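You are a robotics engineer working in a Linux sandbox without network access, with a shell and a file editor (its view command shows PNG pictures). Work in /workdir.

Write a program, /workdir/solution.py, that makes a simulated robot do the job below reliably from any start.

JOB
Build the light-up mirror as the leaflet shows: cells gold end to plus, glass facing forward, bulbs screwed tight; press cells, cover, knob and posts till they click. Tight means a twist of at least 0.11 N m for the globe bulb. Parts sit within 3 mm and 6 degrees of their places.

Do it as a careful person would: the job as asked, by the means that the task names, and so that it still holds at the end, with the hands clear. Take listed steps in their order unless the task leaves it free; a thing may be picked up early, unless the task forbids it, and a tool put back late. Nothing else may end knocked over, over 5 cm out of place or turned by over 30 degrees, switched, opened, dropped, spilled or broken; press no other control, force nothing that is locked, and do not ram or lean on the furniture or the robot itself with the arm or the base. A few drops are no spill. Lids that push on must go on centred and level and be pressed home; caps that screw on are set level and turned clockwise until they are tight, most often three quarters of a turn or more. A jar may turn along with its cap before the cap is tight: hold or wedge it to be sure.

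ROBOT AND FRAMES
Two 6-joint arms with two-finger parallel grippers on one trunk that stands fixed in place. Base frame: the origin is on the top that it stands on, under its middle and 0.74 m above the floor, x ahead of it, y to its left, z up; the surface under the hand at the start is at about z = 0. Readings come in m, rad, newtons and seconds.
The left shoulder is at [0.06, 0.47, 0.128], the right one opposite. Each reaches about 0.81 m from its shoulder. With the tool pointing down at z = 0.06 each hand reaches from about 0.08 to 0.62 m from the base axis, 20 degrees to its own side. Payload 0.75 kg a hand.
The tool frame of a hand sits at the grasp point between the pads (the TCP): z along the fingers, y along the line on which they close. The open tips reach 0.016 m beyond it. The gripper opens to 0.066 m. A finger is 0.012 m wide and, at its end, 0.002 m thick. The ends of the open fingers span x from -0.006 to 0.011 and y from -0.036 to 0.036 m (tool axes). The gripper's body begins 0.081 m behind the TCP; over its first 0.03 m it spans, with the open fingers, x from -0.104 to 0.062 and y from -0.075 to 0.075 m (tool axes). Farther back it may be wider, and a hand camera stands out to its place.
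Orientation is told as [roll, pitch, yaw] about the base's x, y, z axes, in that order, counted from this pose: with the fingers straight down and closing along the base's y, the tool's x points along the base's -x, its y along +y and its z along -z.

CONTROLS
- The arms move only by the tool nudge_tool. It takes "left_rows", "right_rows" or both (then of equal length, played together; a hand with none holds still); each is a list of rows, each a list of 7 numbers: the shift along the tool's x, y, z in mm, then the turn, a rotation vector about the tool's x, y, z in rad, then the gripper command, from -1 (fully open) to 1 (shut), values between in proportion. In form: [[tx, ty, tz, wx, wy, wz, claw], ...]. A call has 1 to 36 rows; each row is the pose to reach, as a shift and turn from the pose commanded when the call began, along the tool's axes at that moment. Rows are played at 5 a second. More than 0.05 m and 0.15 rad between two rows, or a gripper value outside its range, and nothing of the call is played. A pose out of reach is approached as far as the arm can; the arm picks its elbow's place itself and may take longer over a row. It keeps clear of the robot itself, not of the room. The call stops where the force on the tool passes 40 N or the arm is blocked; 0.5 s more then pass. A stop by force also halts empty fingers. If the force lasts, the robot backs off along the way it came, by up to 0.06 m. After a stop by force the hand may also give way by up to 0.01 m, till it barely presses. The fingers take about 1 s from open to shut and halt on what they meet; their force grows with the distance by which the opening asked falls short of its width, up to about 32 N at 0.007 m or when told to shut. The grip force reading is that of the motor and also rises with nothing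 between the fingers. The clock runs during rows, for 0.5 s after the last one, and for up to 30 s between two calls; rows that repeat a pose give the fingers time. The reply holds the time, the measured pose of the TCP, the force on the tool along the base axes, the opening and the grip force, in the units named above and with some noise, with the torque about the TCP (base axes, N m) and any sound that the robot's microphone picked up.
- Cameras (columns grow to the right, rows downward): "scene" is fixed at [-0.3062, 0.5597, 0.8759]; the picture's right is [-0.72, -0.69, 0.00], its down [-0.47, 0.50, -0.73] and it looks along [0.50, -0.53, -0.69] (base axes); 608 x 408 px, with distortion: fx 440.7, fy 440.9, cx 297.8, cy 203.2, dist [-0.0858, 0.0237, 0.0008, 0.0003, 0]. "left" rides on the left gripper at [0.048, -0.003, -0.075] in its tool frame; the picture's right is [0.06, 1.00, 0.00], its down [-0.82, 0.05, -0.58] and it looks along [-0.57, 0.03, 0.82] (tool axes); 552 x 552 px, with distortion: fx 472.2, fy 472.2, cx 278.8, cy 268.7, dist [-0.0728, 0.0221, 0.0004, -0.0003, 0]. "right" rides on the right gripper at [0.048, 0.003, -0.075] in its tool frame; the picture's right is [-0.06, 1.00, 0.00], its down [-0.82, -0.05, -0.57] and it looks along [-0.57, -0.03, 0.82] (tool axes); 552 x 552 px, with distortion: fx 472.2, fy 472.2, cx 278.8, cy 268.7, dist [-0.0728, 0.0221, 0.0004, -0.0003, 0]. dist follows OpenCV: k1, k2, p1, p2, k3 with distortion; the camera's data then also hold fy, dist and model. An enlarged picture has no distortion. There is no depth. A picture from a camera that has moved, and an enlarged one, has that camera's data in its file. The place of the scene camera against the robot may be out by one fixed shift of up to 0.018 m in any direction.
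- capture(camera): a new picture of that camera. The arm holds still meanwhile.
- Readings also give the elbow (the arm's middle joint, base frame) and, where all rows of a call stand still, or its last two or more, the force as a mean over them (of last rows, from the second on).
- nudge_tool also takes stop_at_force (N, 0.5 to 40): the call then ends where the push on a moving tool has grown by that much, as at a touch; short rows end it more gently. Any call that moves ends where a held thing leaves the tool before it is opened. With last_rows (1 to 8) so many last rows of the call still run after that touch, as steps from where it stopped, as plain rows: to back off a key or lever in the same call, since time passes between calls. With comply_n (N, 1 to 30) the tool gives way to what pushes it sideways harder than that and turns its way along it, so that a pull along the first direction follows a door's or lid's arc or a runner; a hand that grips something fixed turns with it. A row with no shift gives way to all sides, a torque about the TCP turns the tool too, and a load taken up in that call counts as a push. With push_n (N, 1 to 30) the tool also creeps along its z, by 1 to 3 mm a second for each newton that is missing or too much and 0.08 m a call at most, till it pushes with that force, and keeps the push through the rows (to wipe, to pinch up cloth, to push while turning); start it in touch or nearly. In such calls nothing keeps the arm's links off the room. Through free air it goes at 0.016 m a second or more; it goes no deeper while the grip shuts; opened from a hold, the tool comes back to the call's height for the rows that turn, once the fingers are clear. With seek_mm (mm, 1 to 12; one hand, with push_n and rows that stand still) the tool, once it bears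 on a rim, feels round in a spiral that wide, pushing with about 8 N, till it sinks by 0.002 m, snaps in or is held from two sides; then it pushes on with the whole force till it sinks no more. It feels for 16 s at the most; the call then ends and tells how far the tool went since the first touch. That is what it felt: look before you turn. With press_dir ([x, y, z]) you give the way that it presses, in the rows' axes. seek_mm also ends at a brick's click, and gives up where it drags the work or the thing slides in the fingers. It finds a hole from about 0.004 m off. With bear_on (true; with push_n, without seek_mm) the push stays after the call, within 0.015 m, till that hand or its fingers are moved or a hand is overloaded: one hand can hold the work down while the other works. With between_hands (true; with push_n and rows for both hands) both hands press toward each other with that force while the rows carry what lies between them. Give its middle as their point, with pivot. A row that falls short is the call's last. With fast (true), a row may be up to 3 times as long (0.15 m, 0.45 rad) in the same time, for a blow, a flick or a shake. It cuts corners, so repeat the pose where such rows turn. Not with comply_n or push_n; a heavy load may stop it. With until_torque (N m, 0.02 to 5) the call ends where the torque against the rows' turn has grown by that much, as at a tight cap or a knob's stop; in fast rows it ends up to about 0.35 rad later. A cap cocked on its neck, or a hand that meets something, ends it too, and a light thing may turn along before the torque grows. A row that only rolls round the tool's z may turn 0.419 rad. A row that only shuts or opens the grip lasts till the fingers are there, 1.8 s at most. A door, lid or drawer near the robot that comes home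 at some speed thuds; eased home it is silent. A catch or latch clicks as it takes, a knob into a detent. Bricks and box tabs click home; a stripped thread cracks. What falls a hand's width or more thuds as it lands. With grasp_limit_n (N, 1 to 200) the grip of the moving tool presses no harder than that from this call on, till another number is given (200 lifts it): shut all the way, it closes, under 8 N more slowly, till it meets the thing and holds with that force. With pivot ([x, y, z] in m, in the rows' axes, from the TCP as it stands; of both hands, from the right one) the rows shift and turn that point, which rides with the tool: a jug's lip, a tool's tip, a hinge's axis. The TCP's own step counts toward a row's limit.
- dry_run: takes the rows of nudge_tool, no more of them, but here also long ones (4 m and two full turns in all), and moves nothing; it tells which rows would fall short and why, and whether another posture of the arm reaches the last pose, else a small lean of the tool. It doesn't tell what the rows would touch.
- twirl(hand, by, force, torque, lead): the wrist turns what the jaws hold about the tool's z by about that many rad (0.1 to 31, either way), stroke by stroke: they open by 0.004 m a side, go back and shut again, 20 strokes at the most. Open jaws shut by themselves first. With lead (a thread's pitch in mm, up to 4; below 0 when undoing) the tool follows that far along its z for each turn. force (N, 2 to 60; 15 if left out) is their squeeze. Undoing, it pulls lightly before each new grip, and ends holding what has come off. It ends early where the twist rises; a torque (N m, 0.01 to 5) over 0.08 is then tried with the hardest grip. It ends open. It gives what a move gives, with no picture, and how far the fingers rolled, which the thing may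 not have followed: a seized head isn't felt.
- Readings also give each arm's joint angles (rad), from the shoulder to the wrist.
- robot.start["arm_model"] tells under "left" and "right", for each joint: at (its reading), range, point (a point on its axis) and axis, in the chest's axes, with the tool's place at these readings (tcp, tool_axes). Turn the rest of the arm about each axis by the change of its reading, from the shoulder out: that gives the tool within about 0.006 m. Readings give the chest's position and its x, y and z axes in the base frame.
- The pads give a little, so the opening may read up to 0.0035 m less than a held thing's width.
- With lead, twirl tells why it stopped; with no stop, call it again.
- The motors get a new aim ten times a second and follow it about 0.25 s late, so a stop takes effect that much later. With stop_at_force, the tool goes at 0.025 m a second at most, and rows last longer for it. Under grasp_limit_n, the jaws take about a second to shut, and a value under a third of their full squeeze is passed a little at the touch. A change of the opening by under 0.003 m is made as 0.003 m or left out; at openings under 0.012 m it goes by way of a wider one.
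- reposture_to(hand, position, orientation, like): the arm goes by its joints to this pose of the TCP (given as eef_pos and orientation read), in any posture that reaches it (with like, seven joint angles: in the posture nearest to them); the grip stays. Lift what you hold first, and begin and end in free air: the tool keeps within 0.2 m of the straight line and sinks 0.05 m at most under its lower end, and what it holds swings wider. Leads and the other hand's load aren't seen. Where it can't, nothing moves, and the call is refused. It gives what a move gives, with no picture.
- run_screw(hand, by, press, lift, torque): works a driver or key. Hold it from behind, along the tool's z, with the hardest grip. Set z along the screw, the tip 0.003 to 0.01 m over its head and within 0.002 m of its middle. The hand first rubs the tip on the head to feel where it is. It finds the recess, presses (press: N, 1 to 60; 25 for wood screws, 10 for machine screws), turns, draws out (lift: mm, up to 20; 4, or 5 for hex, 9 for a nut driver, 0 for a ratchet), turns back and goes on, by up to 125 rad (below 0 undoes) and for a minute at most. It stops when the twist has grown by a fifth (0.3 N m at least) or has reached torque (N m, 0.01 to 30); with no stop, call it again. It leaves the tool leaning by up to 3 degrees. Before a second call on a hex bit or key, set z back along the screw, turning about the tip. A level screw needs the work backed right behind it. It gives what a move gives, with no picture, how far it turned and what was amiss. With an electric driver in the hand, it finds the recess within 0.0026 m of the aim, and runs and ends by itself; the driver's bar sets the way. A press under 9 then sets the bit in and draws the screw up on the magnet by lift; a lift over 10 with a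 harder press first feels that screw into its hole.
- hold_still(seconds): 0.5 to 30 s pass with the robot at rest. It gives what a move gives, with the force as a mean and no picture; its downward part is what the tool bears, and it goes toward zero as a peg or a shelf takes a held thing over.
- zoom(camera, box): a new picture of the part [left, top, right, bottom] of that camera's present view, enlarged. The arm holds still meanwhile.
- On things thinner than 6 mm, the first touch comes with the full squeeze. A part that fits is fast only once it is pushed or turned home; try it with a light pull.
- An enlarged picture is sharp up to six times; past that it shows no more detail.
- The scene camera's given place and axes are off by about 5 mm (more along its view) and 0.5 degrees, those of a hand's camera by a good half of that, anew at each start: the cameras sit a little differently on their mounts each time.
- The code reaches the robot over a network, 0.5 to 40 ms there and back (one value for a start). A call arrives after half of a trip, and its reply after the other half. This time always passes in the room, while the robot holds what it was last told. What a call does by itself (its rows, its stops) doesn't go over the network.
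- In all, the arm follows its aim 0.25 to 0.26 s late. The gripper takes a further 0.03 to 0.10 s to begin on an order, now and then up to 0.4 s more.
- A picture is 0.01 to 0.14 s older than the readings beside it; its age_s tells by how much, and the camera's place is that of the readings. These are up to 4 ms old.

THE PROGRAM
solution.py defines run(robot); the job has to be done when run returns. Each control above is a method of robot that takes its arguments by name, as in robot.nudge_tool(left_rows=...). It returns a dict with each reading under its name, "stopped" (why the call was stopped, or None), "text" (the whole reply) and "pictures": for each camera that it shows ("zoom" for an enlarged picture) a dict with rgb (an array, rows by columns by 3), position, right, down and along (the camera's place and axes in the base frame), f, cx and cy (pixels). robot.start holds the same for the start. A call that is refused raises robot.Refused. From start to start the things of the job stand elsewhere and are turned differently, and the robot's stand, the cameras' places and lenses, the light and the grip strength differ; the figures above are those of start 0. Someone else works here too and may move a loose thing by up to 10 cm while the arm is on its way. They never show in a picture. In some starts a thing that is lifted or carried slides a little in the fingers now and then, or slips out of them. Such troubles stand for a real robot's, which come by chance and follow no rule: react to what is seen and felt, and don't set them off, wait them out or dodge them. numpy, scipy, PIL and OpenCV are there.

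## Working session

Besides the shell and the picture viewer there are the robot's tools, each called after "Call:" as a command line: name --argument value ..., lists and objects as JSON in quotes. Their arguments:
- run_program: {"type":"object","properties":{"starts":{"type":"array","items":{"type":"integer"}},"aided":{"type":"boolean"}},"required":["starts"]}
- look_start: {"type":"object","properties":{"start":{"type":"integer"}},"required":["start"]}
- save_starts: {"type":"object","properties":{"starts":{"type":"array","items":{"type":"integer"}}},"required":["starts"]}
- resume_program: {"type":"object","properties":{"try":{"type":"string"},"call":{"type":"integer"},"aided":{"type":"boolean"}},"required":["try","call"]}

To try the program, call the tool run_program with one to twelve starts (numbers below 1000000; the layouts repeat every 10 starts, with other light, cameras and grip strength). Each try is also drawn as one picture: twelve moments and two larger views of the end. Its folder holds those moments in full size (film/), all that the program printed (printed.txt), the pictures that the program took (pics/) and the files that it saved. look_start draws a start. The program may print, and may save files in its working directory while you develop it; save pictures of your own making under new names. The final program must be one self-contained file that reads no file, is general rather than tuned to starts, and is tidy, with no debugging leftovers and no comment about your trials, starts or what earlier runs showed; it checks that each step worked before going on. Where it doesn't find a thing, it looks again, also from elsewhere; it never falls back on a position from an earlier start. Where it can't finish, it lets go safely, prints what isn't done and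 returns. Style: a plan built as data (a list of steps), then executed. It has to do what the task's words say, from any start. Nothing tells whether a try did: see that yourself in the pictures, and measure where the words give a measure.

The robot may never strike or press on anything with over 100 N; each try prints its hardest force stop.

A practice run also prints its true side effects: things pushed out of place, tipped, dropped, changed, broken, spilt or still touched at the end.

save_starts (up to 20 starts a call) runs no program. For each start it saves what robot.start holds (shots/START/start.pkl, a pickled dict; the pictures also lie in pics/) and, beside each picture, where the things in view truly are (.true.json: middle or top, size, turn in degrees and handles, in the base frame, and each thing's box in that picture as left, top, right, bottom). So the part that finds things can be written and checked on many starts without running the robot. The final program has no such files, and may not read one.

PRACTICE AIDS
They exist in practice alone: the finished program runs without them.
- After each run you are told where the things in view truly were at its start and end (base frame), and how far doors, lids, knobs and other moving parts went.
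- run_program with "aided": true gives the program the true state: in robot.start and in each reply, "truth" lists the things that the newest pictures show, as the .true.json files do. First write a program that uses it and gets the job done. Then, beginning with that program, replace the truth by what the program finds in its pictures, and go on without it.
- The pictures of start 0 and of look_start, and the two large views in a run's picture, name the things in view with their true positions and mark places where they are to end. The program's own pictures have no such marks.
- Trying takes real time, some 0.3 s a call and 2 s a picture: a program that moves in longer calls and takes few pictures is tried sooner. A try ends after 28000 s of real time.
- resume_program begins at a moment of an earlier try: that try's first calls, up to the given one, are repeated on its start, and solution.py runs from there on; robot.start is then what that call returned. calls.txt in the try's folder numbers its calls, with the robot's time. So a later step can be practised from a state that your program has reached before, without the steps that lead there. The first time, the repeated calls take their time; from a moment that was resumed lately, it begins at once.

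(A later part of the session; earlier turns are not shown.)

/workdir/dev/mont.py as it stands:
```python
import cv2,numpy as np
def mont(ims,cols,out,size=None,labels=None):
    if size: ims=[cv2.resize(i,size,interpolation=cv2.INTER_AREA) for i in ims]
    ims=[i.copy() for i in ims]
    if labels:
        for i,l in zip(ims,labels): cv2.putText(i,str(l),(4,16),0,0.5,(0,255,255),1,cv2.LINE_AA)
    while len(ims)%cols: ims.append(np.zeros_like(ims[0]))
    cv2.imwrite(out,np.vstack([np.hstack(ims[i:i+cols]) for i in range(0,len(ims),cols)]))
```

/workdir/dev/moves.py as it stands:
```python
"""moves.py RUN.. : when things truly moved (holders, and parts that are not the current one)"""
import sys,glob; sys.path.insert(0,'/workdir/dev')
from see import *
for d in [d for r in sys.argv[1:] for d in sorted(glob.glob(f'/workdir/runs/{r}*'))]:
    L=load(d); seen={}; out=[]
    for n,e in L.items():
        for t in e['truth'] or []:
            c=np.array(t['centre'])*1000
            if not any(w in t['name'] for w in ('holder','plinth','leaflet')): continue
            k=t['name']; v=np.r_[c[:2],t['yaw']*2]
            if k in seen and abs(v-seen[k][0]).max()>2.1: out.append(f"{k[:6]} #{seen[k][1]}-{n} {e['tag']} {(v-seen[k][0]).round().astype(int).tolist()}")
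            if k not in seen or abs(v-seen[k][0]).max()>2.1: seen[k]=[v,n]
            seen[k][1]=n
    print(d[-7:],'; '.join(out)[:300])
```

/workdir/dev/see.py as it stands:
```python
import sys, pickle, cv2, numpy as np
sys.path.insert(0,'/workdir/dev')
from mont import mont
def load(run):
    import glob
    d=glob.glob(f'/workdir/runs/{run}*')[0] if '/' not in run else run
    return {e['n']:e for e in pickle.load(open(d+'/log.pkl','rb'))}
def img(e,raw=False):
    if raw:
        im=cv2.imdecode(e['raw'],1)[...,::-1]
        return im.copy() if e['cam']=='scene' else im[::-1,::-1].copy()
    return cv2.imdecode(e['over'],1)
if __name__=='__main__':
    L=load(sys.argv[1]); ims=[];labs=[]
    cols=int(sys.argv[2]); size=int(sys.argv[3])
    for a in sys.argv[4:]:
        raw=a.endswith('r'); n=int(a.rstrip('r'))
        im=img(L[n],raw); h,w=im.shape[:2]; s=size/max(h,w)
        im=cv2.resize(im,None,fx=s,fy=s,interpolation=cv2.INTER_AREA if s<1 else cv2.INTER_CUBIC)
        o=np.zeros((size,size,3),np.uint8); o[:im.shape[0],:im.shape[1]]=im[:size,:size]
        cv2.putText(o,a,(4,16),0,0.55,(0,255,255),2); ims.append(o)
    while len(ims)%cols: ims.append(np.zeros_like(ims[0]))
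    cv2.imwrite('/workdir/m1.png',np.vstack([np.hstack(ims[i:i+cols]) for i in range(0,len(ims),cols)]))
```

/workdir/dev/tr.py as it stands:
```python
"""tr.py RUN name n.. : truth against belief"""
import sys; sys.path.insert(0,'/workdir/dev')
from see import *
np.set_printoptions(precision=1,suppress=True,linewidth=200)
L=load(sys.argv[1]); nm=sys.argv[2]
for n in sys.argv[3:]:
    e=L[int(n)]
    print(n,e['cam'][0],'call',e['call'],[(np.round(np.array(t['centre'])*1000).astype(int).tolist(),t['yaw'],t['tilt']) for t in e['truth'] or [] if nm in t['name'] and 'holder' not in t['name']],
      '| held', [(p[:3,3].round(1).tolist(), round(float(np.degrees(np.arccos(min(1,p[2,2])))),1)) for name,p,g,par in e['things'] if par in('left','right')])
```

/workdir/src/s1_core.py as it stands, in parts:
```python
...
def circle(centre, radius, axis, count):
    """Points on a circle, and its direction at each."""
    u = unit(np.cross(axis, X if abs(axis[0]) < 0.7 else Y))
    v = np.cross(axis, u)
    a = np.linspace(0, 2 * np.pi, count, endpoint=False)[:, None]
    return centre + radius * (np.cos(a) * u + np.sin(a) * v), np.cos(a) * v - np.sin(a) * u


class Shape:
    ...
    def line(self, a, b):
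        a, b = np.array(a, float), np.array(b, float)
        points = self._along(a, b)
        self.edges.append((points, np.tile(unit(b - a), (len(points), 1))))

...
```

```bash
cd /workdir; awk '/== 6/{f=1} f' runs/026_start48/dbg.txt | grep -v "steady\|  down" | cut -c1-200 | head -50; python dev/moves.py 026_start48
```

```text
== 6 mirror set call 411 738.4
grasp left 18/0 [ -0.    0.1 113.4 117.6 117.6 -18.6] [45.  0. 30.  0.  0.  0.]
  #86 l  frame :349/1.00/0.94 mirror:771/0.98/1.00 rail:351/0.92/1.00 magnif:304/0.93/1.00
  #87 l  frame :298/0.97/0.99 mirror:944/0.97/1.00 rail:48/1.00/1.00 magnif:387/1.00/1.00
fetch miss [-0.42  0.06  0.67]
at grasp [-0.6   0.22  0.22]
  #88 l  frame :171/1.00/0.98 mirror:752/0.99/1.00 rail:160/0.94/1.00 magnif:472/0.98/1.00
held 5.0 [ 0.5  1.   0.   0.3 -0.1  0.1]
  #89 l  plinth:355/0.98/0.63 bulb t:532/1.00/0.99 post:254/0.92/1.00 mirror:755/0.98/1.00
held 5.0 [ 0.4  1.3  0.1  0.5 -0.1  0. ]
  #90 r  plinth:476/1.00/1.00 frame :315/0.86/1.00 cover:222/0.89/1.00 post:924/0.93/1.00 post:962/0.91/1.00 mirror:826/1.00/1.00 rail:189/1.00/1.00
held 5.0 [ 0.3  1.7 -0.3  0.8 -0.1  0.1]
  #91 r  post:932/0.90/1.00 mirror:327/1.00/1.00
  #92 r  post:767/0.88/1.00 mirror:585/1.00/1.00
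  #93 r  plinth:637/0.98/0.95 frame :636/0.95/0.88 cover:688/0.82/1.00 knob:237/0.87/0.50 post:753/0.94/1.00 post:995/0.91/1.00 mirror:558/0.98/1.00 rail:725/0.85/0.99 magnif:356/0.78/0.86
held 5.0 [ 0.3  0.9 -0.6  0.8 -0.1  0. ]
  #94 r  plinth:512/0.96/0.91 frame :216/0.88/1.00 cover:1123/0.72/1.00 knob:430/0.88/0.47 post:1270/0.93/1.00 mirror:366/1.00/1.00 rail:350/0.82/1.00
  #95 r  frame :159/0.95/1.00 post:1146/0.90/1.00 mirror:614/0.98/1.00 rail:457/0.85/1.00 magnif:981/0.80/0.68
  #96 r  plinth:543/0.93/0.92 frame :207/0.87/1.00 cover:1118/0.71/1.00 knob:462/0.88/0.38 post:1394/0.96/1.00 mirror:424/1.00/1.00 rail:283/0.75/1.00
  #97 r  frame :153/0.95/0.83 post:1344/0.95/1.00 mirror:602/0.89/1.00 rail:751/0.64/1.00 magnif:1258/0.85/0.72
hover [ -0.23   0.71 132.56   0.18   0.71 133.99]
  #98 r  plinth:286/0.64/0.96 frame :424/0.91/0.82 post:748/0.94/1.00 post:613/0.86/1.00 mirror:495/0.65/1.00 rail:395/0.86/1.00 magnif:360/0.77/0.90
  #99 r acquire mirror 0.82 0s mirror:482/0.82/1.00
held 5.0 [ 0.3 -7.2  1.3  0.7  0.   0.1]
lowered [-0.42  8.43 -1.29  0.58  8.43 -0.79]
  #100 l  plinth:704/0.96/0.93 bulb t:930/0.77/0.93 knob:369/0.91/0.38 bulb:25/0.48/1.00! bulb:106/0.91/0.60 bulb:87/0.94/1.00 post:886/0.92/1.00 mirror:844/0.83/1.00
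  #101 r  post:1748/0.93/1.00 mirror:1001/0.97/1.00
  #102 r  plinth:784/0.79/0.97 frame :369/1.00/1.00 post:725/1.00/1.00 rail:176/1.00/1.00
left [ 2.3  8.  -0.9  0.2 -0.7 -0.4]
Traceback (most recent call last):
  File "solution.py", line 1469, in attempt
    self.bring()
    ~~~~~~~~~~^^
  File "solution.py", line 1491, in bring
    self.release()
    ~~~~~~~~~~~~^^
  File "solution.py", line 1761, in release
    raise Trouble("it did not stay in its seat")
<run_path>.Trouble: it did not stay in its seat

PRINT mirror: it did not stay in its seat
== 6 mirror set call 473 841.6
  #103 l  plinth:1323/0.98/1.00 bulb t:88/1.00/1.00 frame :216/1.00/1.00 cover:890/0.97/1.00 knob:273/0.89/0.65 post:41/0.83/1.00 post:521/0.95/1.00 mirror:647/0.98/1.00 rail:45/1.00/1.00
grasp left 18/0 [ -0.    0.1 113.4 117.6 117.6 -18.6] [45.  0. 30.  0.  0.  0.]
  #104 l  plinth:688/0.97/0.95 bulb t:902/0.79/0.95 knob:290/0.96/0.47 bulb:60/0.83/1.00 bulb:102/0.93/0.64 bulb:83/0.94/1.00 post:887/0.90/1.00 mirror:650/0.94/1.00
  #105 l  plinth:553/0.92/0.97 bulb t:215/0.70/0.99 knob:437/0.95/0.29 bulb:55/0.87/0.60 bulb:90/0.86/1.00 post:944/0.92/1.00 mirror:964/0.81/1.00
fetch miss [ 0.33 -0.66 -1.28]
at grasp [ 0.26 -1.03  1.88]
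  #106 l  plinth:389/0.96/0.61 bulb t:527/1.00/0.99 post:230/0.72/1.00 mirror:792/0.96/1.00
held 5.0 [-0.4 -1.9  1.  -0.3  0.3 -0.2]
start48 mirror #271-272 12bulb [-24, -8, -20]
```

```bash
cd /workdir; python dev/see.py 026_start48 3 530 98r 98 99 100 101 102; python dev/tr.py 026_start48 mirror 97 98 99 100 101 102 103
```

```text
97 r call 448 [([221, 0, 223], -90.0, 0), ([436, 7, 133], -91.0, 0), ([176, 0, 21], -90.0, 0)] | held [([222.5, 2.3, 163.3], 0.4)]
98 r call 463 [([222, -1, 90], -90.0, 0), ([176, 0, 21], -90.0, 0), ([436, 7, 133], -91.0, 0)] | held [([222.8, 2.7, 29.6], 0.4)]
99 r call 463 [([222, -1, 90], -90.0, 0), ([176, 0, 21], -90.0, 0), ([436, 7, 133], -91.0, 0)] | held [([222.5, 10.1, 29.0], 0.2)]
100 l call 468 [([222, -1, 90], -90.0, 0), ([176, 0, 21], -90.0, 0), ([436, 7, 133], -91.0, 0)] | held []
101 r call 471 [([222, -1, 90], -90.0, 0), ([176, 0, 21], -90.0, 0), ([436, 7, 133], -91.0, 0)] | held []
102 r call 473 [([222, -1, 90], -90.0, 0), ([176, 0, 21], -90.0, 0), ([436, 7, 133], -91.0, 0)] | held []
103 l call 480 [([222, -1, 90], -90.0, 0), ([176, 0, 21], -90.0, 0), ([436, 7, 133], -91.0, 0)] | held []
```

View /workdir/m1.png

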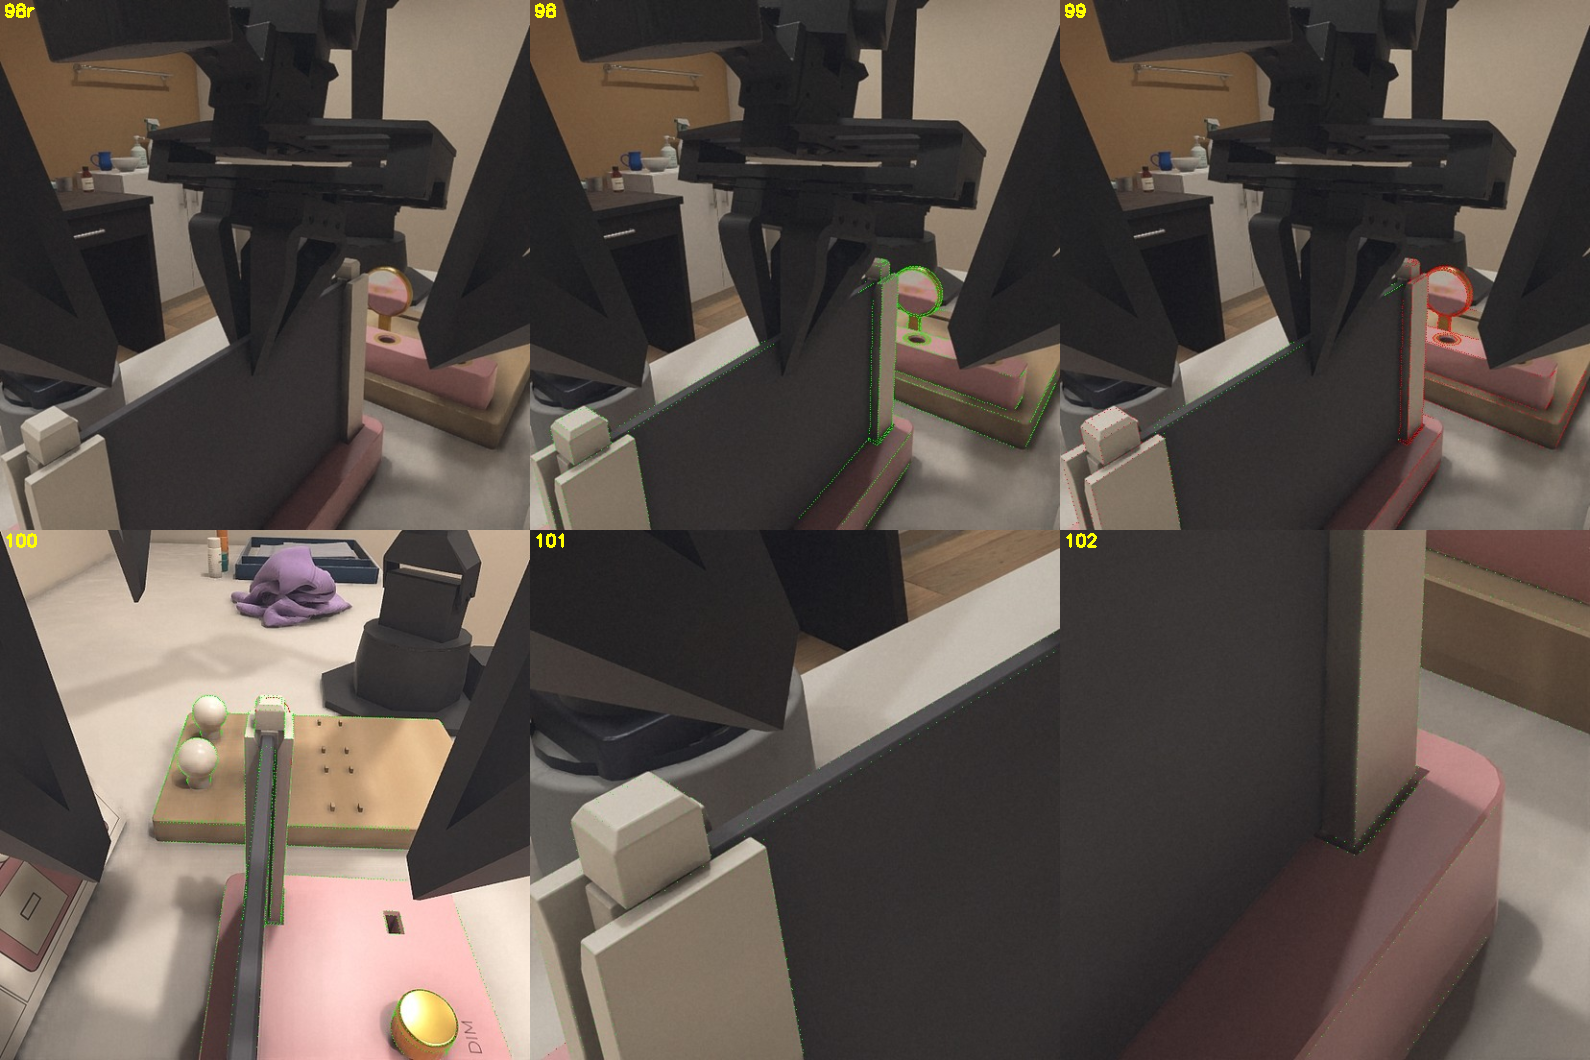

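```bash
cd /workdir; awk '/== 6 mirror set call 473/{f=1} f' runs/026_start48/dbg.txt | grep -v "steady\|  down" | cut -c1-200 | sed -n 9,36p;  awk '/== 12/{f=1} f' runs/026_start48/dbg.txt | grep -v "steady\|^    \|^  File" | cut -c1-230 | head -90
```

```text
held 5.0 [-0.4 -1.9  1.  -0.3  0.3 -0.2]
  #107 l  plinth:353/0.94/0.81 bulb t:551/1.00/0.99 post:182/0.89/1.00 mirror:800/0.96/1.00
held 5.0 [-0.4 -1.8  0.8 -0.2  0.3 -0.2]
  #108 r  plinth:475/1.00/1.00 frame :317/0.90/1.00 cover:228/0.90/1.00 post:932/0.95/1.00 post:967/0.92/1.00 mirror:788/0.83/1.00 rail:178/1.00/1.00
held 5.0 [-0.8  0.6  0.5  0.6  0.4  0.3]
  #109 r  post:956/0.93/1.00 mirror:334/1.00/1.00
  #110 r  post:755/0.84/1.00 mirror:571/1.00/1.00
  #111 r  plinth:640/0.98/0.95 frame :643/0.93/0.88 cover:682/0.80/1.00 knob:226/0.92/0.44 post:754/0.93/1.00 post:987/0.92/1.00 mirror:600/0.68/1.00 rail:716/0.85/0.99 magnif:357/0.81/0.84
  #112 r acquire mirror 0.86 0s mirror:573/0.86/1.00
held 5.0 [-1.3 13.7  1.   1.   0.5  0.6]
  #113 r  plinth:506/0.94/0.91 frame :196/0.93/1.00 cover:1097/0.72/1.00 knob:423/0.90/0.45 post:1225/0.95/1.00 mirror:393/0.94/1.00 rail:284/0.86/1.00
  #114 r  frame :153/0.95/1.00 post:1102/0.89/1.00 mirror:601/0.58/1.00 rail:324/0.89/1.00 magnif:910/0.84/0.67
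  #115 r  plinth:547/0.93/0.92 frame :184/0.89/1.00 cover:1090/0.69/1.00 knob:456/0.91/0.40 post:1420/0.95/1.00 mirror:386/0.52/1.00 rail:231/0.86/1.00
  #116 r  frame :147/0.95/0.80 post:1377/0.90/1.00 mirror:595/0.57/1.00 rail:772/0.63/1.00 magnif:1246/0.84/0.75
hover [ -0.01   0.22 134.34   1.13   0.22 135.46]
  #117 r  plinth:639/0.80/0.90 frame :584/0.92/0.85 cover:684/0.75/1.00 knob:270/0.84/0.45 post:718/0.94/1.00 post:919/0.91/1.00 mirror:798/0.19/1.00! rail:516/0.88/1.00 magnif:362/0.78/0.82
  #118 r acquire mirror 0.95 1s mirror:1047/0.95/1.00
held 5.0 [ -0.6 -25.6   5.5 -17.3   0.3   0.4]
lowered [ -6.57  31.77  88.75  -4.02  25.44 136.53]
  #119 r  plinth:546/0.92/0.92 frame :191/0.88/1.00 cover:1097/0.70/1.00 knob:516/0.82/0.40 post:1420/0.95/1.00 mirror:411/0.97/1.00 rail:249/0.62/1.00
  #120 r  frame :147/0.95/0.80 post:1386/0.92/1.00 mirror:590/0.95/1.00 rail:752/0.64/1.00 magnif:1242/0.87/0.75
hover [ -1.53  -0.85 133.55  -0.85  -0.85 134.34]
  #121 r  plinth:546/0.91/0.92 frame :191/0.82/1.00 cover:1097/0.63/1.00 knob:516/0.83/0.38 post:1420/0.93/1.00 mirror:383/1.00/1.00 rail:245/0.75/1.00
  #122 r  frame :147/0.95/0.90 post:1404/0.92/1.00 mirror:596/0.92/1.00 rail:735/0.68/1.00 magnif:1237/0.83/0.70
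hover [ -1.04   0.57 133.99  -0.69   0.57 134.56]
  #123 r  plinth:293/0.59/0.97 frame :429/0.92/0.82 post:768/0.90/1.00 post:506/0.91/1.00 mirror:385/0.85/1.00 rail:385/0.86/0.99 magnif:361/0.79/0.91
held 5.0 [ -0.3 -25.1   5.4 -17.3   0.2   0.4]
lowered [-0.35  1.21 -1.46 -0.08  1.2  -0.61]
== 12 bulb set call 945 1753.6
grasp right 0/0 [   1.2    2.2   48.5   90.  -155.9    0. ] [  0.  -31.   23.5   0.    0.    0. ]
  #197 r  bulb t:532/1.00/0.91 bulb:318/1.00/1.00
  #198 r  bulb t:454/1.00/1.00 bulb:369/1.00/0.87
fetch miss [ 1.59 -0.29 -0.9 ]
  #199 r  bulb t:467/1.00/1.00 bulb:372/1.00/0.91
fetch miss [ 2.22  0.68 -0.69]
  #200 r  bulb t:462/1.00/1.00 bulb:378/1.00/0.90
fetch miss [ 2.88  1.78 -1.83]
at grasp [4.03 1.34 2.45]
  #201 r  bulb t:239/0.93/1.00 bulb:443/0.95/1.00
held 31.0 [ 2.7  4.1 -0.8  1.9 -1.5 -0.6]
  #202 r  plinth:145/1.00/0.99 frame :79/1.00/1.00 cover:757/0.91/1.00 bulb:71/0.85/1.00 bulb:453/0.95/0.94 rail:795/0.97/1.00
held 31.0 [ 2.8  4.3 -0.6  2.2 -1.6 -0.6]
  #203 l  plinth:320/1.00/0.96 bulb t:614/0.64/0.86 bulb:43/1.00/1.00 bulb:324/0.91/0.53 bulb:211/0.93/1.00 bulb:79/0.86/0.99 post:497/0.94/1.00 post:26/1.00/1.00! rail:2450/0.84/0.99
held 31.0 [ 2.5  3.7 -0.8  1.5 -1.2 -0.6]
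  #204 l  bulb:172/1.00/1.00 bulb:499/0.99/1.00 rail:2317/0.67/0.99
  #205 l  plinth:170/0.84/1.00 bulb t:621/0.92/0.98 bulb:261/1.00/1.00 bulb:321/0.99/0.78 bulb:245/0.73/0.59 bulb:75/0.91/0.99 post:575/0.79/1.00 rail:2239/0.77/0.91
held 31.0 [ 3.   3.9 -0.8  1.  -1.6 -0.6]
  #206 l  bulb t:49/1.00/1.00 bulb:390/1.00/1.00 bulb:430/0.62/1.00 post:345/1.00/1.00 rail:2607/0.82/1.00
  #207 l  bulb t:56/1.00/1.00 bulb:496/1.00/1.00 bulb:417/0.61/1.00 post:484/0.97/1.00 rail:2975/0.81/0.99
hover [ 2.    4.12 11.01]
  #208 l  bulb t:49/1.00/1.00 bulb:498/1.00/0.96 bulb:404/0.67/1.00 post:485/1.00/1.00 rail:3028/0.81/0.99
hover [ 3.47  4.17 13.43]
  #209 l  bulb t:49/1.00/1.00 bulb:498/1.00/0.93 bulb:404/0.68/1.00 post:485/1.00/1.00 rail:3037/0.80/0.99
hover [ 2.66  4.43 14.05]
  down [3.26 4.56 6.65] 1.8 []
  down [3.4  4.33 6.82] 6.58 []
  down [3.64 4.46 6.86] 11.2 []
  #210 l  plinth:163/0.81/1.00 bulb t:599/0.75/0.98 bulb:249/0.99/1.00 bulb:321/1.00/0.74 bulb:253/0.67/0.68 bulb:63/1.00/1.00 post:574/0.78/1.00 rail:2150/0.74/0.94
held 30.7 [ 4.2  4.4 -0.9  0.9 -2.7 -0.5]
lowered [5.22 7.31 7.29]
  #211 l  bulb t:49/1.00/1.00 bulb:481/1.00/0.91 bulb:413/0.70/1.00 post:486/1.00/1.00 rail:3052/0.80/0.99
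hover [ 2.07  5.63 15.53]
  #212 l  bulb t:49/1.00/1.00 bulb:448/1.00/0.92 bulb:457/0.72/1.00 post:486/1.00/1.00 rail:2859/0.80/0.99
hover [2.84 4.08 7.59]
  #213 l  bulb t:49/1.00/1.00 bulb:438/1.00/0.91 bulb:406/0.76/1.00 post:486/1.00/1.00 rail:3028/0.79/0.99
hover [ 3.22  5.19 12.84]
  down [2.85 4.46 6.88] 1.82 []
  down [2.73 4.12 5.93] 5.74 []
  down [2.53 3.56 5.17] 9.78 []
  #214 l  plinth:163/0.78/1.00 bulb t:598/0.77/0.99 bulb:249/0.99/1.00 bulb:297/0.98/0.73 bulb:247/0.67/0.69 bulb:63/0.98/1.00 post:575/0.82/1.00 rail:2148/0.72/0.95
  #215 l acquire bulb 0.67 1s bulb:242/0.76/0.78
held 30.7 [ 10.5  14.3   3.5  17.9 -13.9   0. ]
lowered [-1.7  -2.46  9.27]
  #216 l  bulb t:49/1.00/1.00 bulb:422/1.00/0.93 bulb:423/0.84/1.00 post:486/1.00/1.00 rail:3000/0.79/0.99
hover [ 1.26  1.74 10.35]
  #217 l  bulb:422/1.00/0.90 bulb:416/0.83/1.00 post:486/1.00/1.00 rail:3031/0.76/0.99
hover [ 1.52  1.34 11.18]
  #218 l  bulb:422/1.00/0.93 bulb:417/0.81/1.00 post:486/1.00/1.00 rail:3031/0.79/0.99
hover [ 1.84  2.17 11.02]
  down [5.14 0.79 5.9 ] 0.95 []
  down [6.07 1.03 5.1 ] 4.13 []
  down [7.11 1.77 5.22] 7.8 []
  #219 l  plinth:163/0.76/1.00 bulb t:600/0.80/0.99 bulb:249/1.00/1.00 bulb:290/0.99/0.74 bulb:244/0.84/0.83 bulb:62/0.96/1.00 post:575/0.82/1.00 rail:2115/0.73/0.94
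held 30.7 [ 11.3  15.    3.8  19.2 -15.3   0.2]
lowered [10.18  4.14  6.76]
  #220 l  plinth:318/0.97/0.95 bulb t:598/0.84/0.88 bulb:465/0.96/0.84 bulb:311/0.97/0.86 bulb:219/0.54/0.91 post:544/0.97/1.00 rail:1616/0.76/0.94
  #221 l acquire bulb 0.92 1s bulb:251/0.92/1.00
held 30.7 [ 5.2  4.1 -1.6  1.  -4.8 -0.5]
  #222 l  bulb t:129/0.95/0.89 bulb:491/1.00/0.84 bulb:533/0.92/1.00 post:113/1.00/1.00 rail:1599/0.79/0.96
  #223 l  bulb t:118/1.00/0.87 bulb:104/1.00/1.00 bulb:689/0.98/1.00 bulb:365/0.94/1.00 post:383/0.98/1.00 rail:2119/0.78/0.97
hover [ 1.57  4.45 11.04]
  #224 l  bulb t:118/1.00/0.88 bulb:104/1.00/1.00 bulb:684/0.97/0.99 bulb:351/0.95/1.00 post:389/0.98/1.00 rail:2162/0.77/0.98
hover [ 2.5   4.16 11.89]
  #225 l  bulb t:118/1.00/0.90 bulb:104/0.88/1.00 bulb:693/0.99/0.92 bulb:374/0.99/1.00 post:374/1.00/1.00 rail:2202/0.80/0.98
hover [ 3.64  4.33 14.67]
  down [5.07 4.62 8.38] 2.93 []
  down [4.95 4.62 7.35] 6.61 []
  down [6.51 4.79 7.44] 11.08 []
  #226 l  plinth:319/0.98/0.92 bulb t:592/0.69/0.88 bulb:474/0.99/0.75 bulb:317/1.00/0.96 bulb:145/0.94/1.00 post:550/0.96/1.00 rail:1621/0.83/0.94
held 30.7 [ 5.8  4.7 -1.5  2.1 -5.7 -0.4]
lowered [ 8.9   8.28 10.  ]
  #227 l  bulb t:118/1.00/0.89 bulb:104/1.00/1.00 bulb:697/1.00/1.00 bulb:357/0.91/1.00 post:383/0.98/1.00 rail:2138/0.82/0.98
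hover [ 2.39  3.   11.14]
  #228 l  bulb t:118/1.00/0.89 bulb:104/1.00/1.00 bulb:701/0.99/0.95 bulb:382/0.95/1.00 post:383/0.96/1.00 rail:2164/0.84/0.98
hover [ 2.99  3.78 13.35]
  #229 l  bulb t:118/1.00/0.89 bulb:104/1.00/1.00 bulb:701/0.99/0.94 bulb:342/0.93/1.00 post:383/0.96/1.00 rail:2149/0.87/0.98
hover [ 2.94  3.52 11.19]
  down [5.41 3.57 7.21] 2.13 []
  down [5.61 3.93 7.27] 6.62 []
  down [5.94 4.19 7.22] 10.94 []
  #230 l  plinth:319/0.97/0.91 bulb t:592/0.69/0.87 bulb:473/0.99/0.76 bulb:322/0.99/0.92 bulb:139/0.95/1.00 post:550/0.97/1.00 rail:1610/0.84/0.94
held 30.7 [ 6.1  5.1 -1.4  2.6 -6.1 -0.4]
lowered [8.11 7.87 8.03]
  #231 l  bulb t:118/1.00/0.89 bulb:104/0.88/1.00 bulb:701/0.97/1.00 bulb:388/0.96/1.00 post:383/0.98/1.00 rail:2172/0.83/0.98
hover [ 1.83  3.27 14.77]
  #232 l  bulb t:118/1.00/0.89 bulb:104/1.00/1.00 bulb:701/0.97/0.93 bulb:341/0.95/1.00 post:382/0.98/1.00 rail:2153/0.78/0.98
hover [ 3.04  2.76 10.52]
  #233 l  bulb t:125/1.00/0.89 bulb:691/0.98/0.97 bulb:349/0.91/1.00 post:397/1.00/1.00 rail:2160/0.80/0.98
```

```bash
cd /workdir; awk '/== 11/{f=1} f' runs/026_start48/dbg.txt | grep  "steady\|==\|fetch\|hover\|!.*nudge\|!.*repos\|tight\|stroke" | cut -c1-130 | sed -n 1,75p
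```

```text
== 11 bulb screw call 894 1624.5
   steady [0.33 0.34 1.67] [ -1.72   5.64 -14.72   2.21  14.19   0.14]
fetch miss [0.07 0.55 1.63]
stroke j6 -1.39 T 0.02 w 30.7 [-0.55  0.15 -1.63]
stroke j6 -1.39 T 0.04 w 31.3 [-2.71 -0.17 -1.61]
stroke j6 -1.39 T 0.05 w 31.3 [-0.44  0.54 -1.64]
stroke j6 -1.39 T 0.07 w 31.3 [-2.02  0.52 -2.51]
stroke j6 -1.39 T 0.06 w 31.3 [-3.31  0.08 -4.13]
stroke j6 -1.39 T 0.02 w 31.3 [-1.03  0.89 -4.13]
   ! 938 nudge_tool {'stopped': 'stopped in row 22 (left hand): the torque grew by the amount asked; the commanded pose is now the
stroke j6 -0.65 T -0.13 w 31.6 [-1.04  0.87 -5.44]
   ! 940 nudge_tool {'stopped': 'stopped in row 5 (left hand): the torque grew by the amount asked; the commanded pose is now the 
tight True j6 -0.67 T 0.0 w 31.3 [-0.56  0.87 -5.57]
== 12 bulb set call 945 1753.6
   steady [6.36 3.79 2.68] [ -6.12   0.4  -10.2    1.13 -18.73  -3.99]
   steady [4.75 3.89 0.4 ] [ -2.82   5.08  -7.73   1.39 -18.45  -4.66]
   steady [4.09 2.48 2.43] [ -2.66  -2.98  -5.19  -1.8  -13.77   1.08]
   steady [2.98 2.2  1.02] [  0.01  -2.1   -1.02  -3.56 -16.13   2.47]
   steady [3.49 2.1  0.69] [ -0.88   1.01  -3.73  -4.34 -13.57   2.02]
   steady [3.32 2.11 0.59] [-3.23  4.   -7.22  1.01 -7.73 -2.44]
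   steady [ 2.41  2.1  -0.21] [ -2.06   3.36  -3.39   2.4  -10.9    3.02]
   steady [ 1.65 -0.36 -0.74] [ -1.54  -3.54   7.35  -5.21 -16.22   3.71]
fetch miss [ 1.59 -0.29 -0.9 ]
   steady [ 2.12  2.49 -1.22] [ -0.47   3.19   0.65   2.08 -18.12  -2.02]
   steady [3.26 2.15 1.49] [-3.47  0.6  -6.26  1.86 -8.6  -2.58]
   steady [ 0.93  1.78 -1.01] [  1.85  -0.35   4.33  -0.29 -16.98   6.47]
   steady [2.58 1.39 0.67] [ -4.76  -0.91  -1.3    4.07 -11.59  -1.84]
   steady [ 3.37  1.09 -0.38] [ -2.15   2.45  -1.56  -5.32 -13.53   0.84]
   steady [2.57 1.9  0.58] [ -3.01   0.27  -2.44   2.8  -11.7   -4.48]
   steady [ 2.11 -0.18 -0.79] [ -3.38  -2.6    6.34  -2.78 -16.95   2.44]
   steady [ 2.28  0.64 -0.48] [ -2.21  -1.55   3.86  -2.59 -16.47   2.59]
fetch miss [ 2.22  0.68 -0.69]
   steady [3.61 1.49 0.85] [ -3.03  -1.05  -1.73  -3.03 -14.78  -0.15]
   steady [2.01 1.46 0.8 ] [ -1.    -2.23  -0.09  -0.53 -11.64  -1.08]
   steady [1.69 1.87 0.39] [  0.43  -1.44   0.42  -0.38 -13.03   2.27]
   steady [ 2.52  1.15 -0.73] [ -2.43   1.77   0.57  -1.09 -14.25  -3.3 ]
   steady [ 2.08  2.27 -0.3 ] [  0.31   0.76   0.26  -0.1  -16.05   1.92]
   steady [2.09 2.24 0.08] [ -0.73   1.01  -1.48   1.66 -13.03  -0.71]
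   steady [1.4  1.92 1.  ] [ -0.11  -3.69   1.     2.1  -12.74  -1.3 ]
   steady [ 3.09  2.15 -1.7 ] [ -2.11   4.81   0.43   0.01 -20.28   3.37]
fetch miss [ 2.88  1.78 -1.83]
   steady [0.13 2.36 2.4 ] [ -0.69  -8.89   6.13   4.34 -15.91   0.56]
   steady [0.7  2.5  4.09] [ -2.54  -8.48  -0.26   5.91 -12.33   1.09]
   steady [ 1.95  2.47 -1.21] [ -2.39  -4.38  11.17   0.87 -21.73  -1.91]
   steady [3.07 3.68 1.12] [ -3.47  -3.28   1.6    0.44 -20.36  -2.07]
   steady [2.88 3.11 1.13] [ -1.7   -2.96   1.07  -3.15 -17.41  -1.97]
   steady [1.44 4.4  2.62] [ -0.08  -4.07  -2.21   1.03 -17.97   0.45]
   steady [2.58 2.77 0.4 ] [ -2.53  -3.74   4.75  -0.79 -18.73  -4.37]
   steady [2.63 4.08 0.33] [ -1.65  -5.21   7.44  -1.   -26.13   3.39]
hover [ 2.    4.12 11.01]
   steady [2.16 4.31 4.97] [ -0.39  -5.56  -7.71  -1.37 -14.82   4.52]
   steady [2.04 3.52 2.83] [ -1.7   -5.75  -0.24   0.59 -17.43   1.58]
   steady [1.88 3.5  0.52] [ -0.57  -5.54   7.25  -1.   -22.76   2.37]
   steady [2.16 4.93 2.85] [ -0.33  -5.09  -1.26  -0.51 -21.99   1.71]
   steady [2.91 5.13 4.45] [ -3.32  -5.68  -5.73   2.89 -20.64  -2.61]
   steady [2.55 2.99 3.01] [ -2.47  -6.8    0.82  -0.54 -17.26  -2.41]
   steady [1.52 3.8  1.91] [  0.14  -6.07   3.4   -0.54 -20.58   0.18]
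   steady [3.62 3.99 3.11] [ -5.    -4.62  -2.97   1.8  -19.19  -3.49]
hover [ 3.47  4.17 13.43]
   steady [2.66 4.03 3.18] [ -1.32  -2.59  -6.39  -1.74 -14.81  -1.69]
   steady [1.73 3.39 0.25] [  0.53  -3.61   5.1   -2.73 -20.02   1.98]
   steady [2.4  4.33 3.18] [ -0.83  -4.28  -3.68  -1.27 -18.06  -1.09]
   steady [1.92 2.67 0.62] [ -2.03  -4.5    5.19   0.53 -17.9   -0.94]
   steady [1.48 4.14 1.03] [ -0.8   -2.31   0.33   1.87 -18.58   0.56]
   steady [2.17 3.61 1.84] [ -2.28  -4.97   1.85   1.45 -19.41  -2.  ]
   steady [1.99 4.51 1.05] [ -1.09  -4.39   3.66   0.99 -23.76   2.11]
   steady [2.93 4.46 3.7 ] [ -1.37  -5.85  -2.84  -2.03 -20.3   -0.76]
hover [ 2.66  4.43 14.05]
   steady [2.09 3.83 6.63] [ -0.55  -7.48 -10.21  -1.17 -11.45   1.84]
   steady [3.02 3.64 4.61] [ -3.62  -7.98  -2.58   0.71 -18.1    1.24]
   steady [1.03 3.45 2.28] [  0.1   -7.29   4.13   0.94 -19.46  -1.98]
   steady [1.96 3.43 0.48] [ -0.94  -4.75   6.18  -0.63 -21.69  -1.29]
   steady [2.9  4.06 0.28] [ -3.59  -4.73   6.83   1.65 -25.88   3.52]
   steady [3.66 4.89 5.35] [ -2.29  -6.06  -7.95  -2.45 -19.17  -0.01]
   steady [2.32 3.6  1.16] [ -3.23  -5.99   5.8    2.75 -22.88  -1.93]
```

```bash
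cd /workdir; cat > /tmp/a.py <<'E'
import pickle,sys,numpy as np
import matplotlib
E
python -c "import matplotlib" 2>&1; cat > dev/lagplot.py <<'E'
import pickle,sys,numpy as np,cv2,glob
rows=[]
for run in sys.argv[1:]:
    C=pickle.load(open(glob.glob(f'/workdir/runs/{run}*')[0]+'/calls.pkl','rb'))
    N=C[-1]['n']
    for side in('left','right'):
        im=np.full((200,1600,3),255,np.uint8); cv2.line(im,(0,100),(1600,100),(200,200,200))
        tag=None
        for c in C:
            x=int(c['n']/N*1590)
            if c['tag']!=tag: tag=c['tag']; cv2.line(im,(x,0),(x,200),(220,220,220)); cv2.putText(im,tag[:5],(x,12),0,0.4,(0,0,0))
            if c['side']!=side or c['cmd'] is None: continue
            d=(c['cmd']-c['q'])*1000
            for k,col in((0,(0,0,0)),(1,(255,0,0)),(2,(0,160,0)),(3,(200,200,0)),(4,(0,0,255)),(5,(200,0,200))):
                cv2.circle(im,(x,int(100-2*d[k])),1+(k==4),col,-1)
        cv2.putText(im,run+side,(4,190),0,0.5,(0,0,0)); cv2.line(im,(0,199),(1600,199),(0,0,0)); rows.append(im)
cv2.imwrite('/workdir/m1.png',np.vstack(rows))
E
python dev/lagplot.py 026_start48 026_start42 026_start44; grep -n "reposture" runs/026_start48/calls.txt | head -20
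```

```text
Traceback (most recent call last):
  File "<string>", line 1, in <module>
    import matplotlib
ModuleNotFoundError: No module named 'matplotlib'
8:8 19.4 s reposture_to
34:34 64.4 s reposture_to
799:799 1424.6 s reposture_to
946:946 1755.7 s reposture_to
```

View /workdir/m1.png

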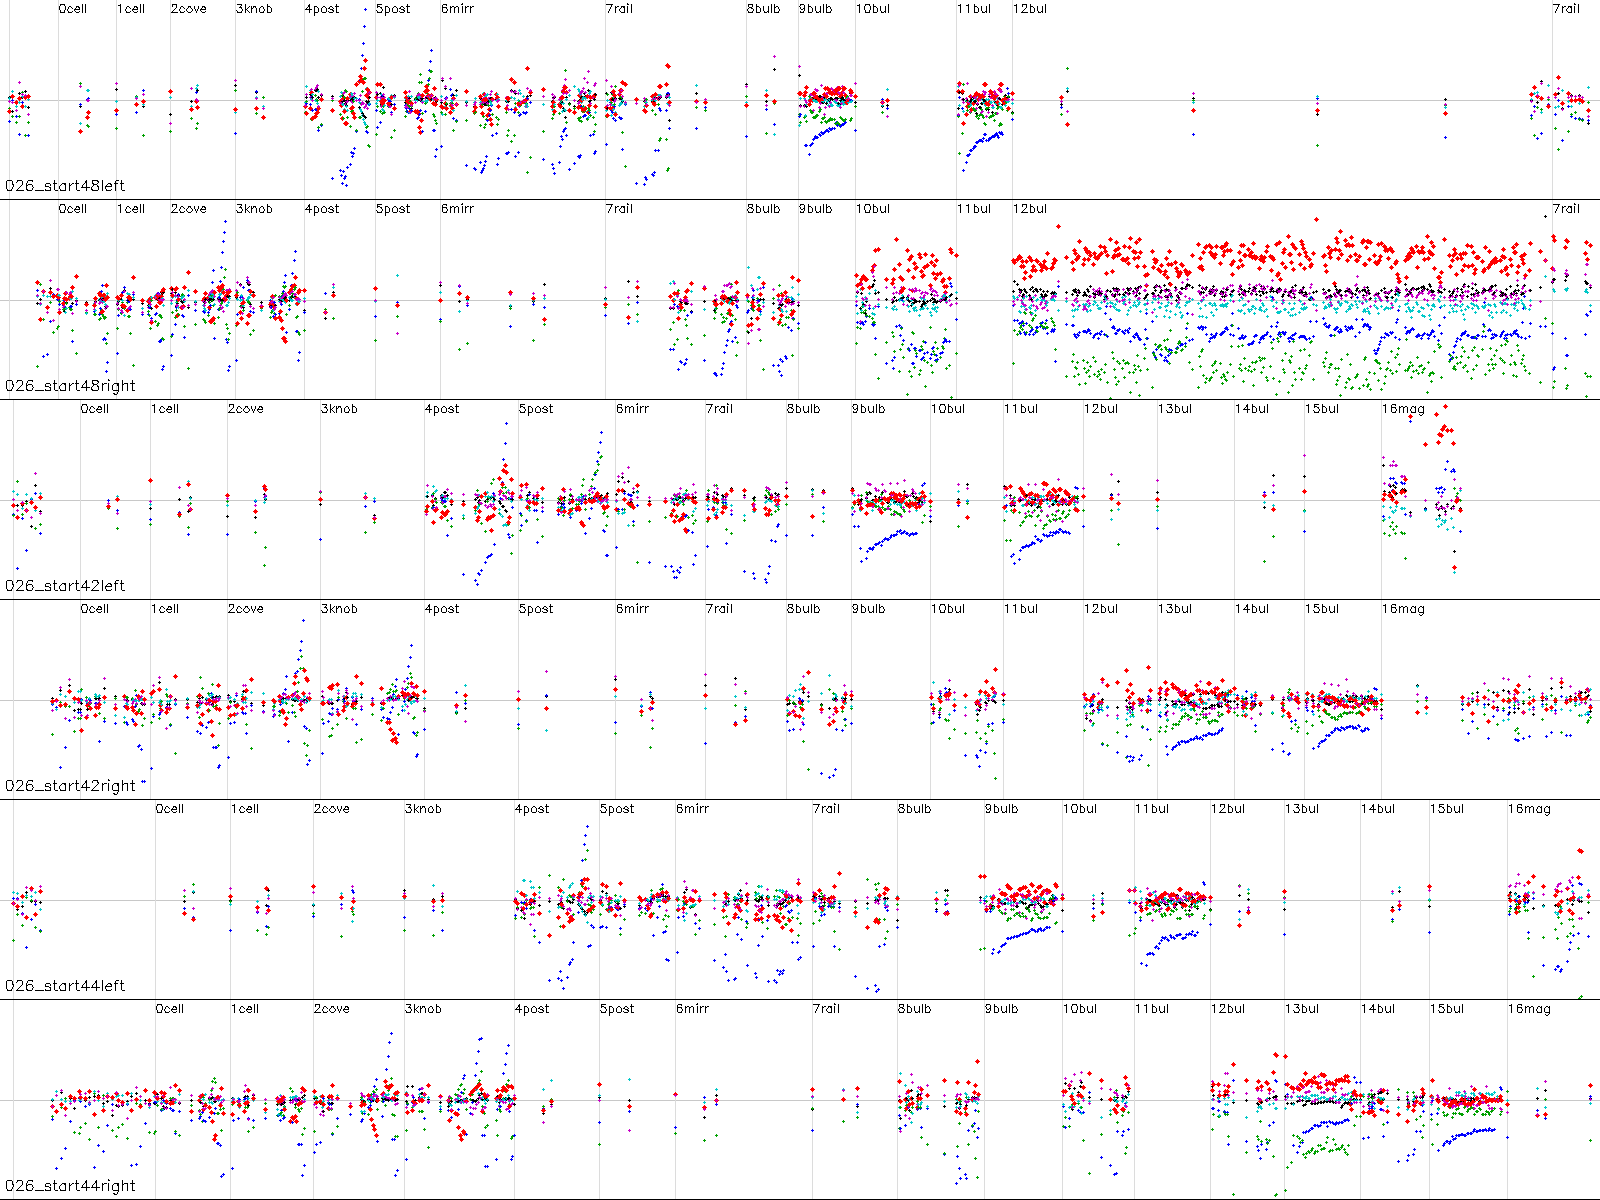

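```bash
cd /workdir; python dev/see.py 026_start48 3 530 108 111r 111 112 114 115
```

```text
(no output)
```

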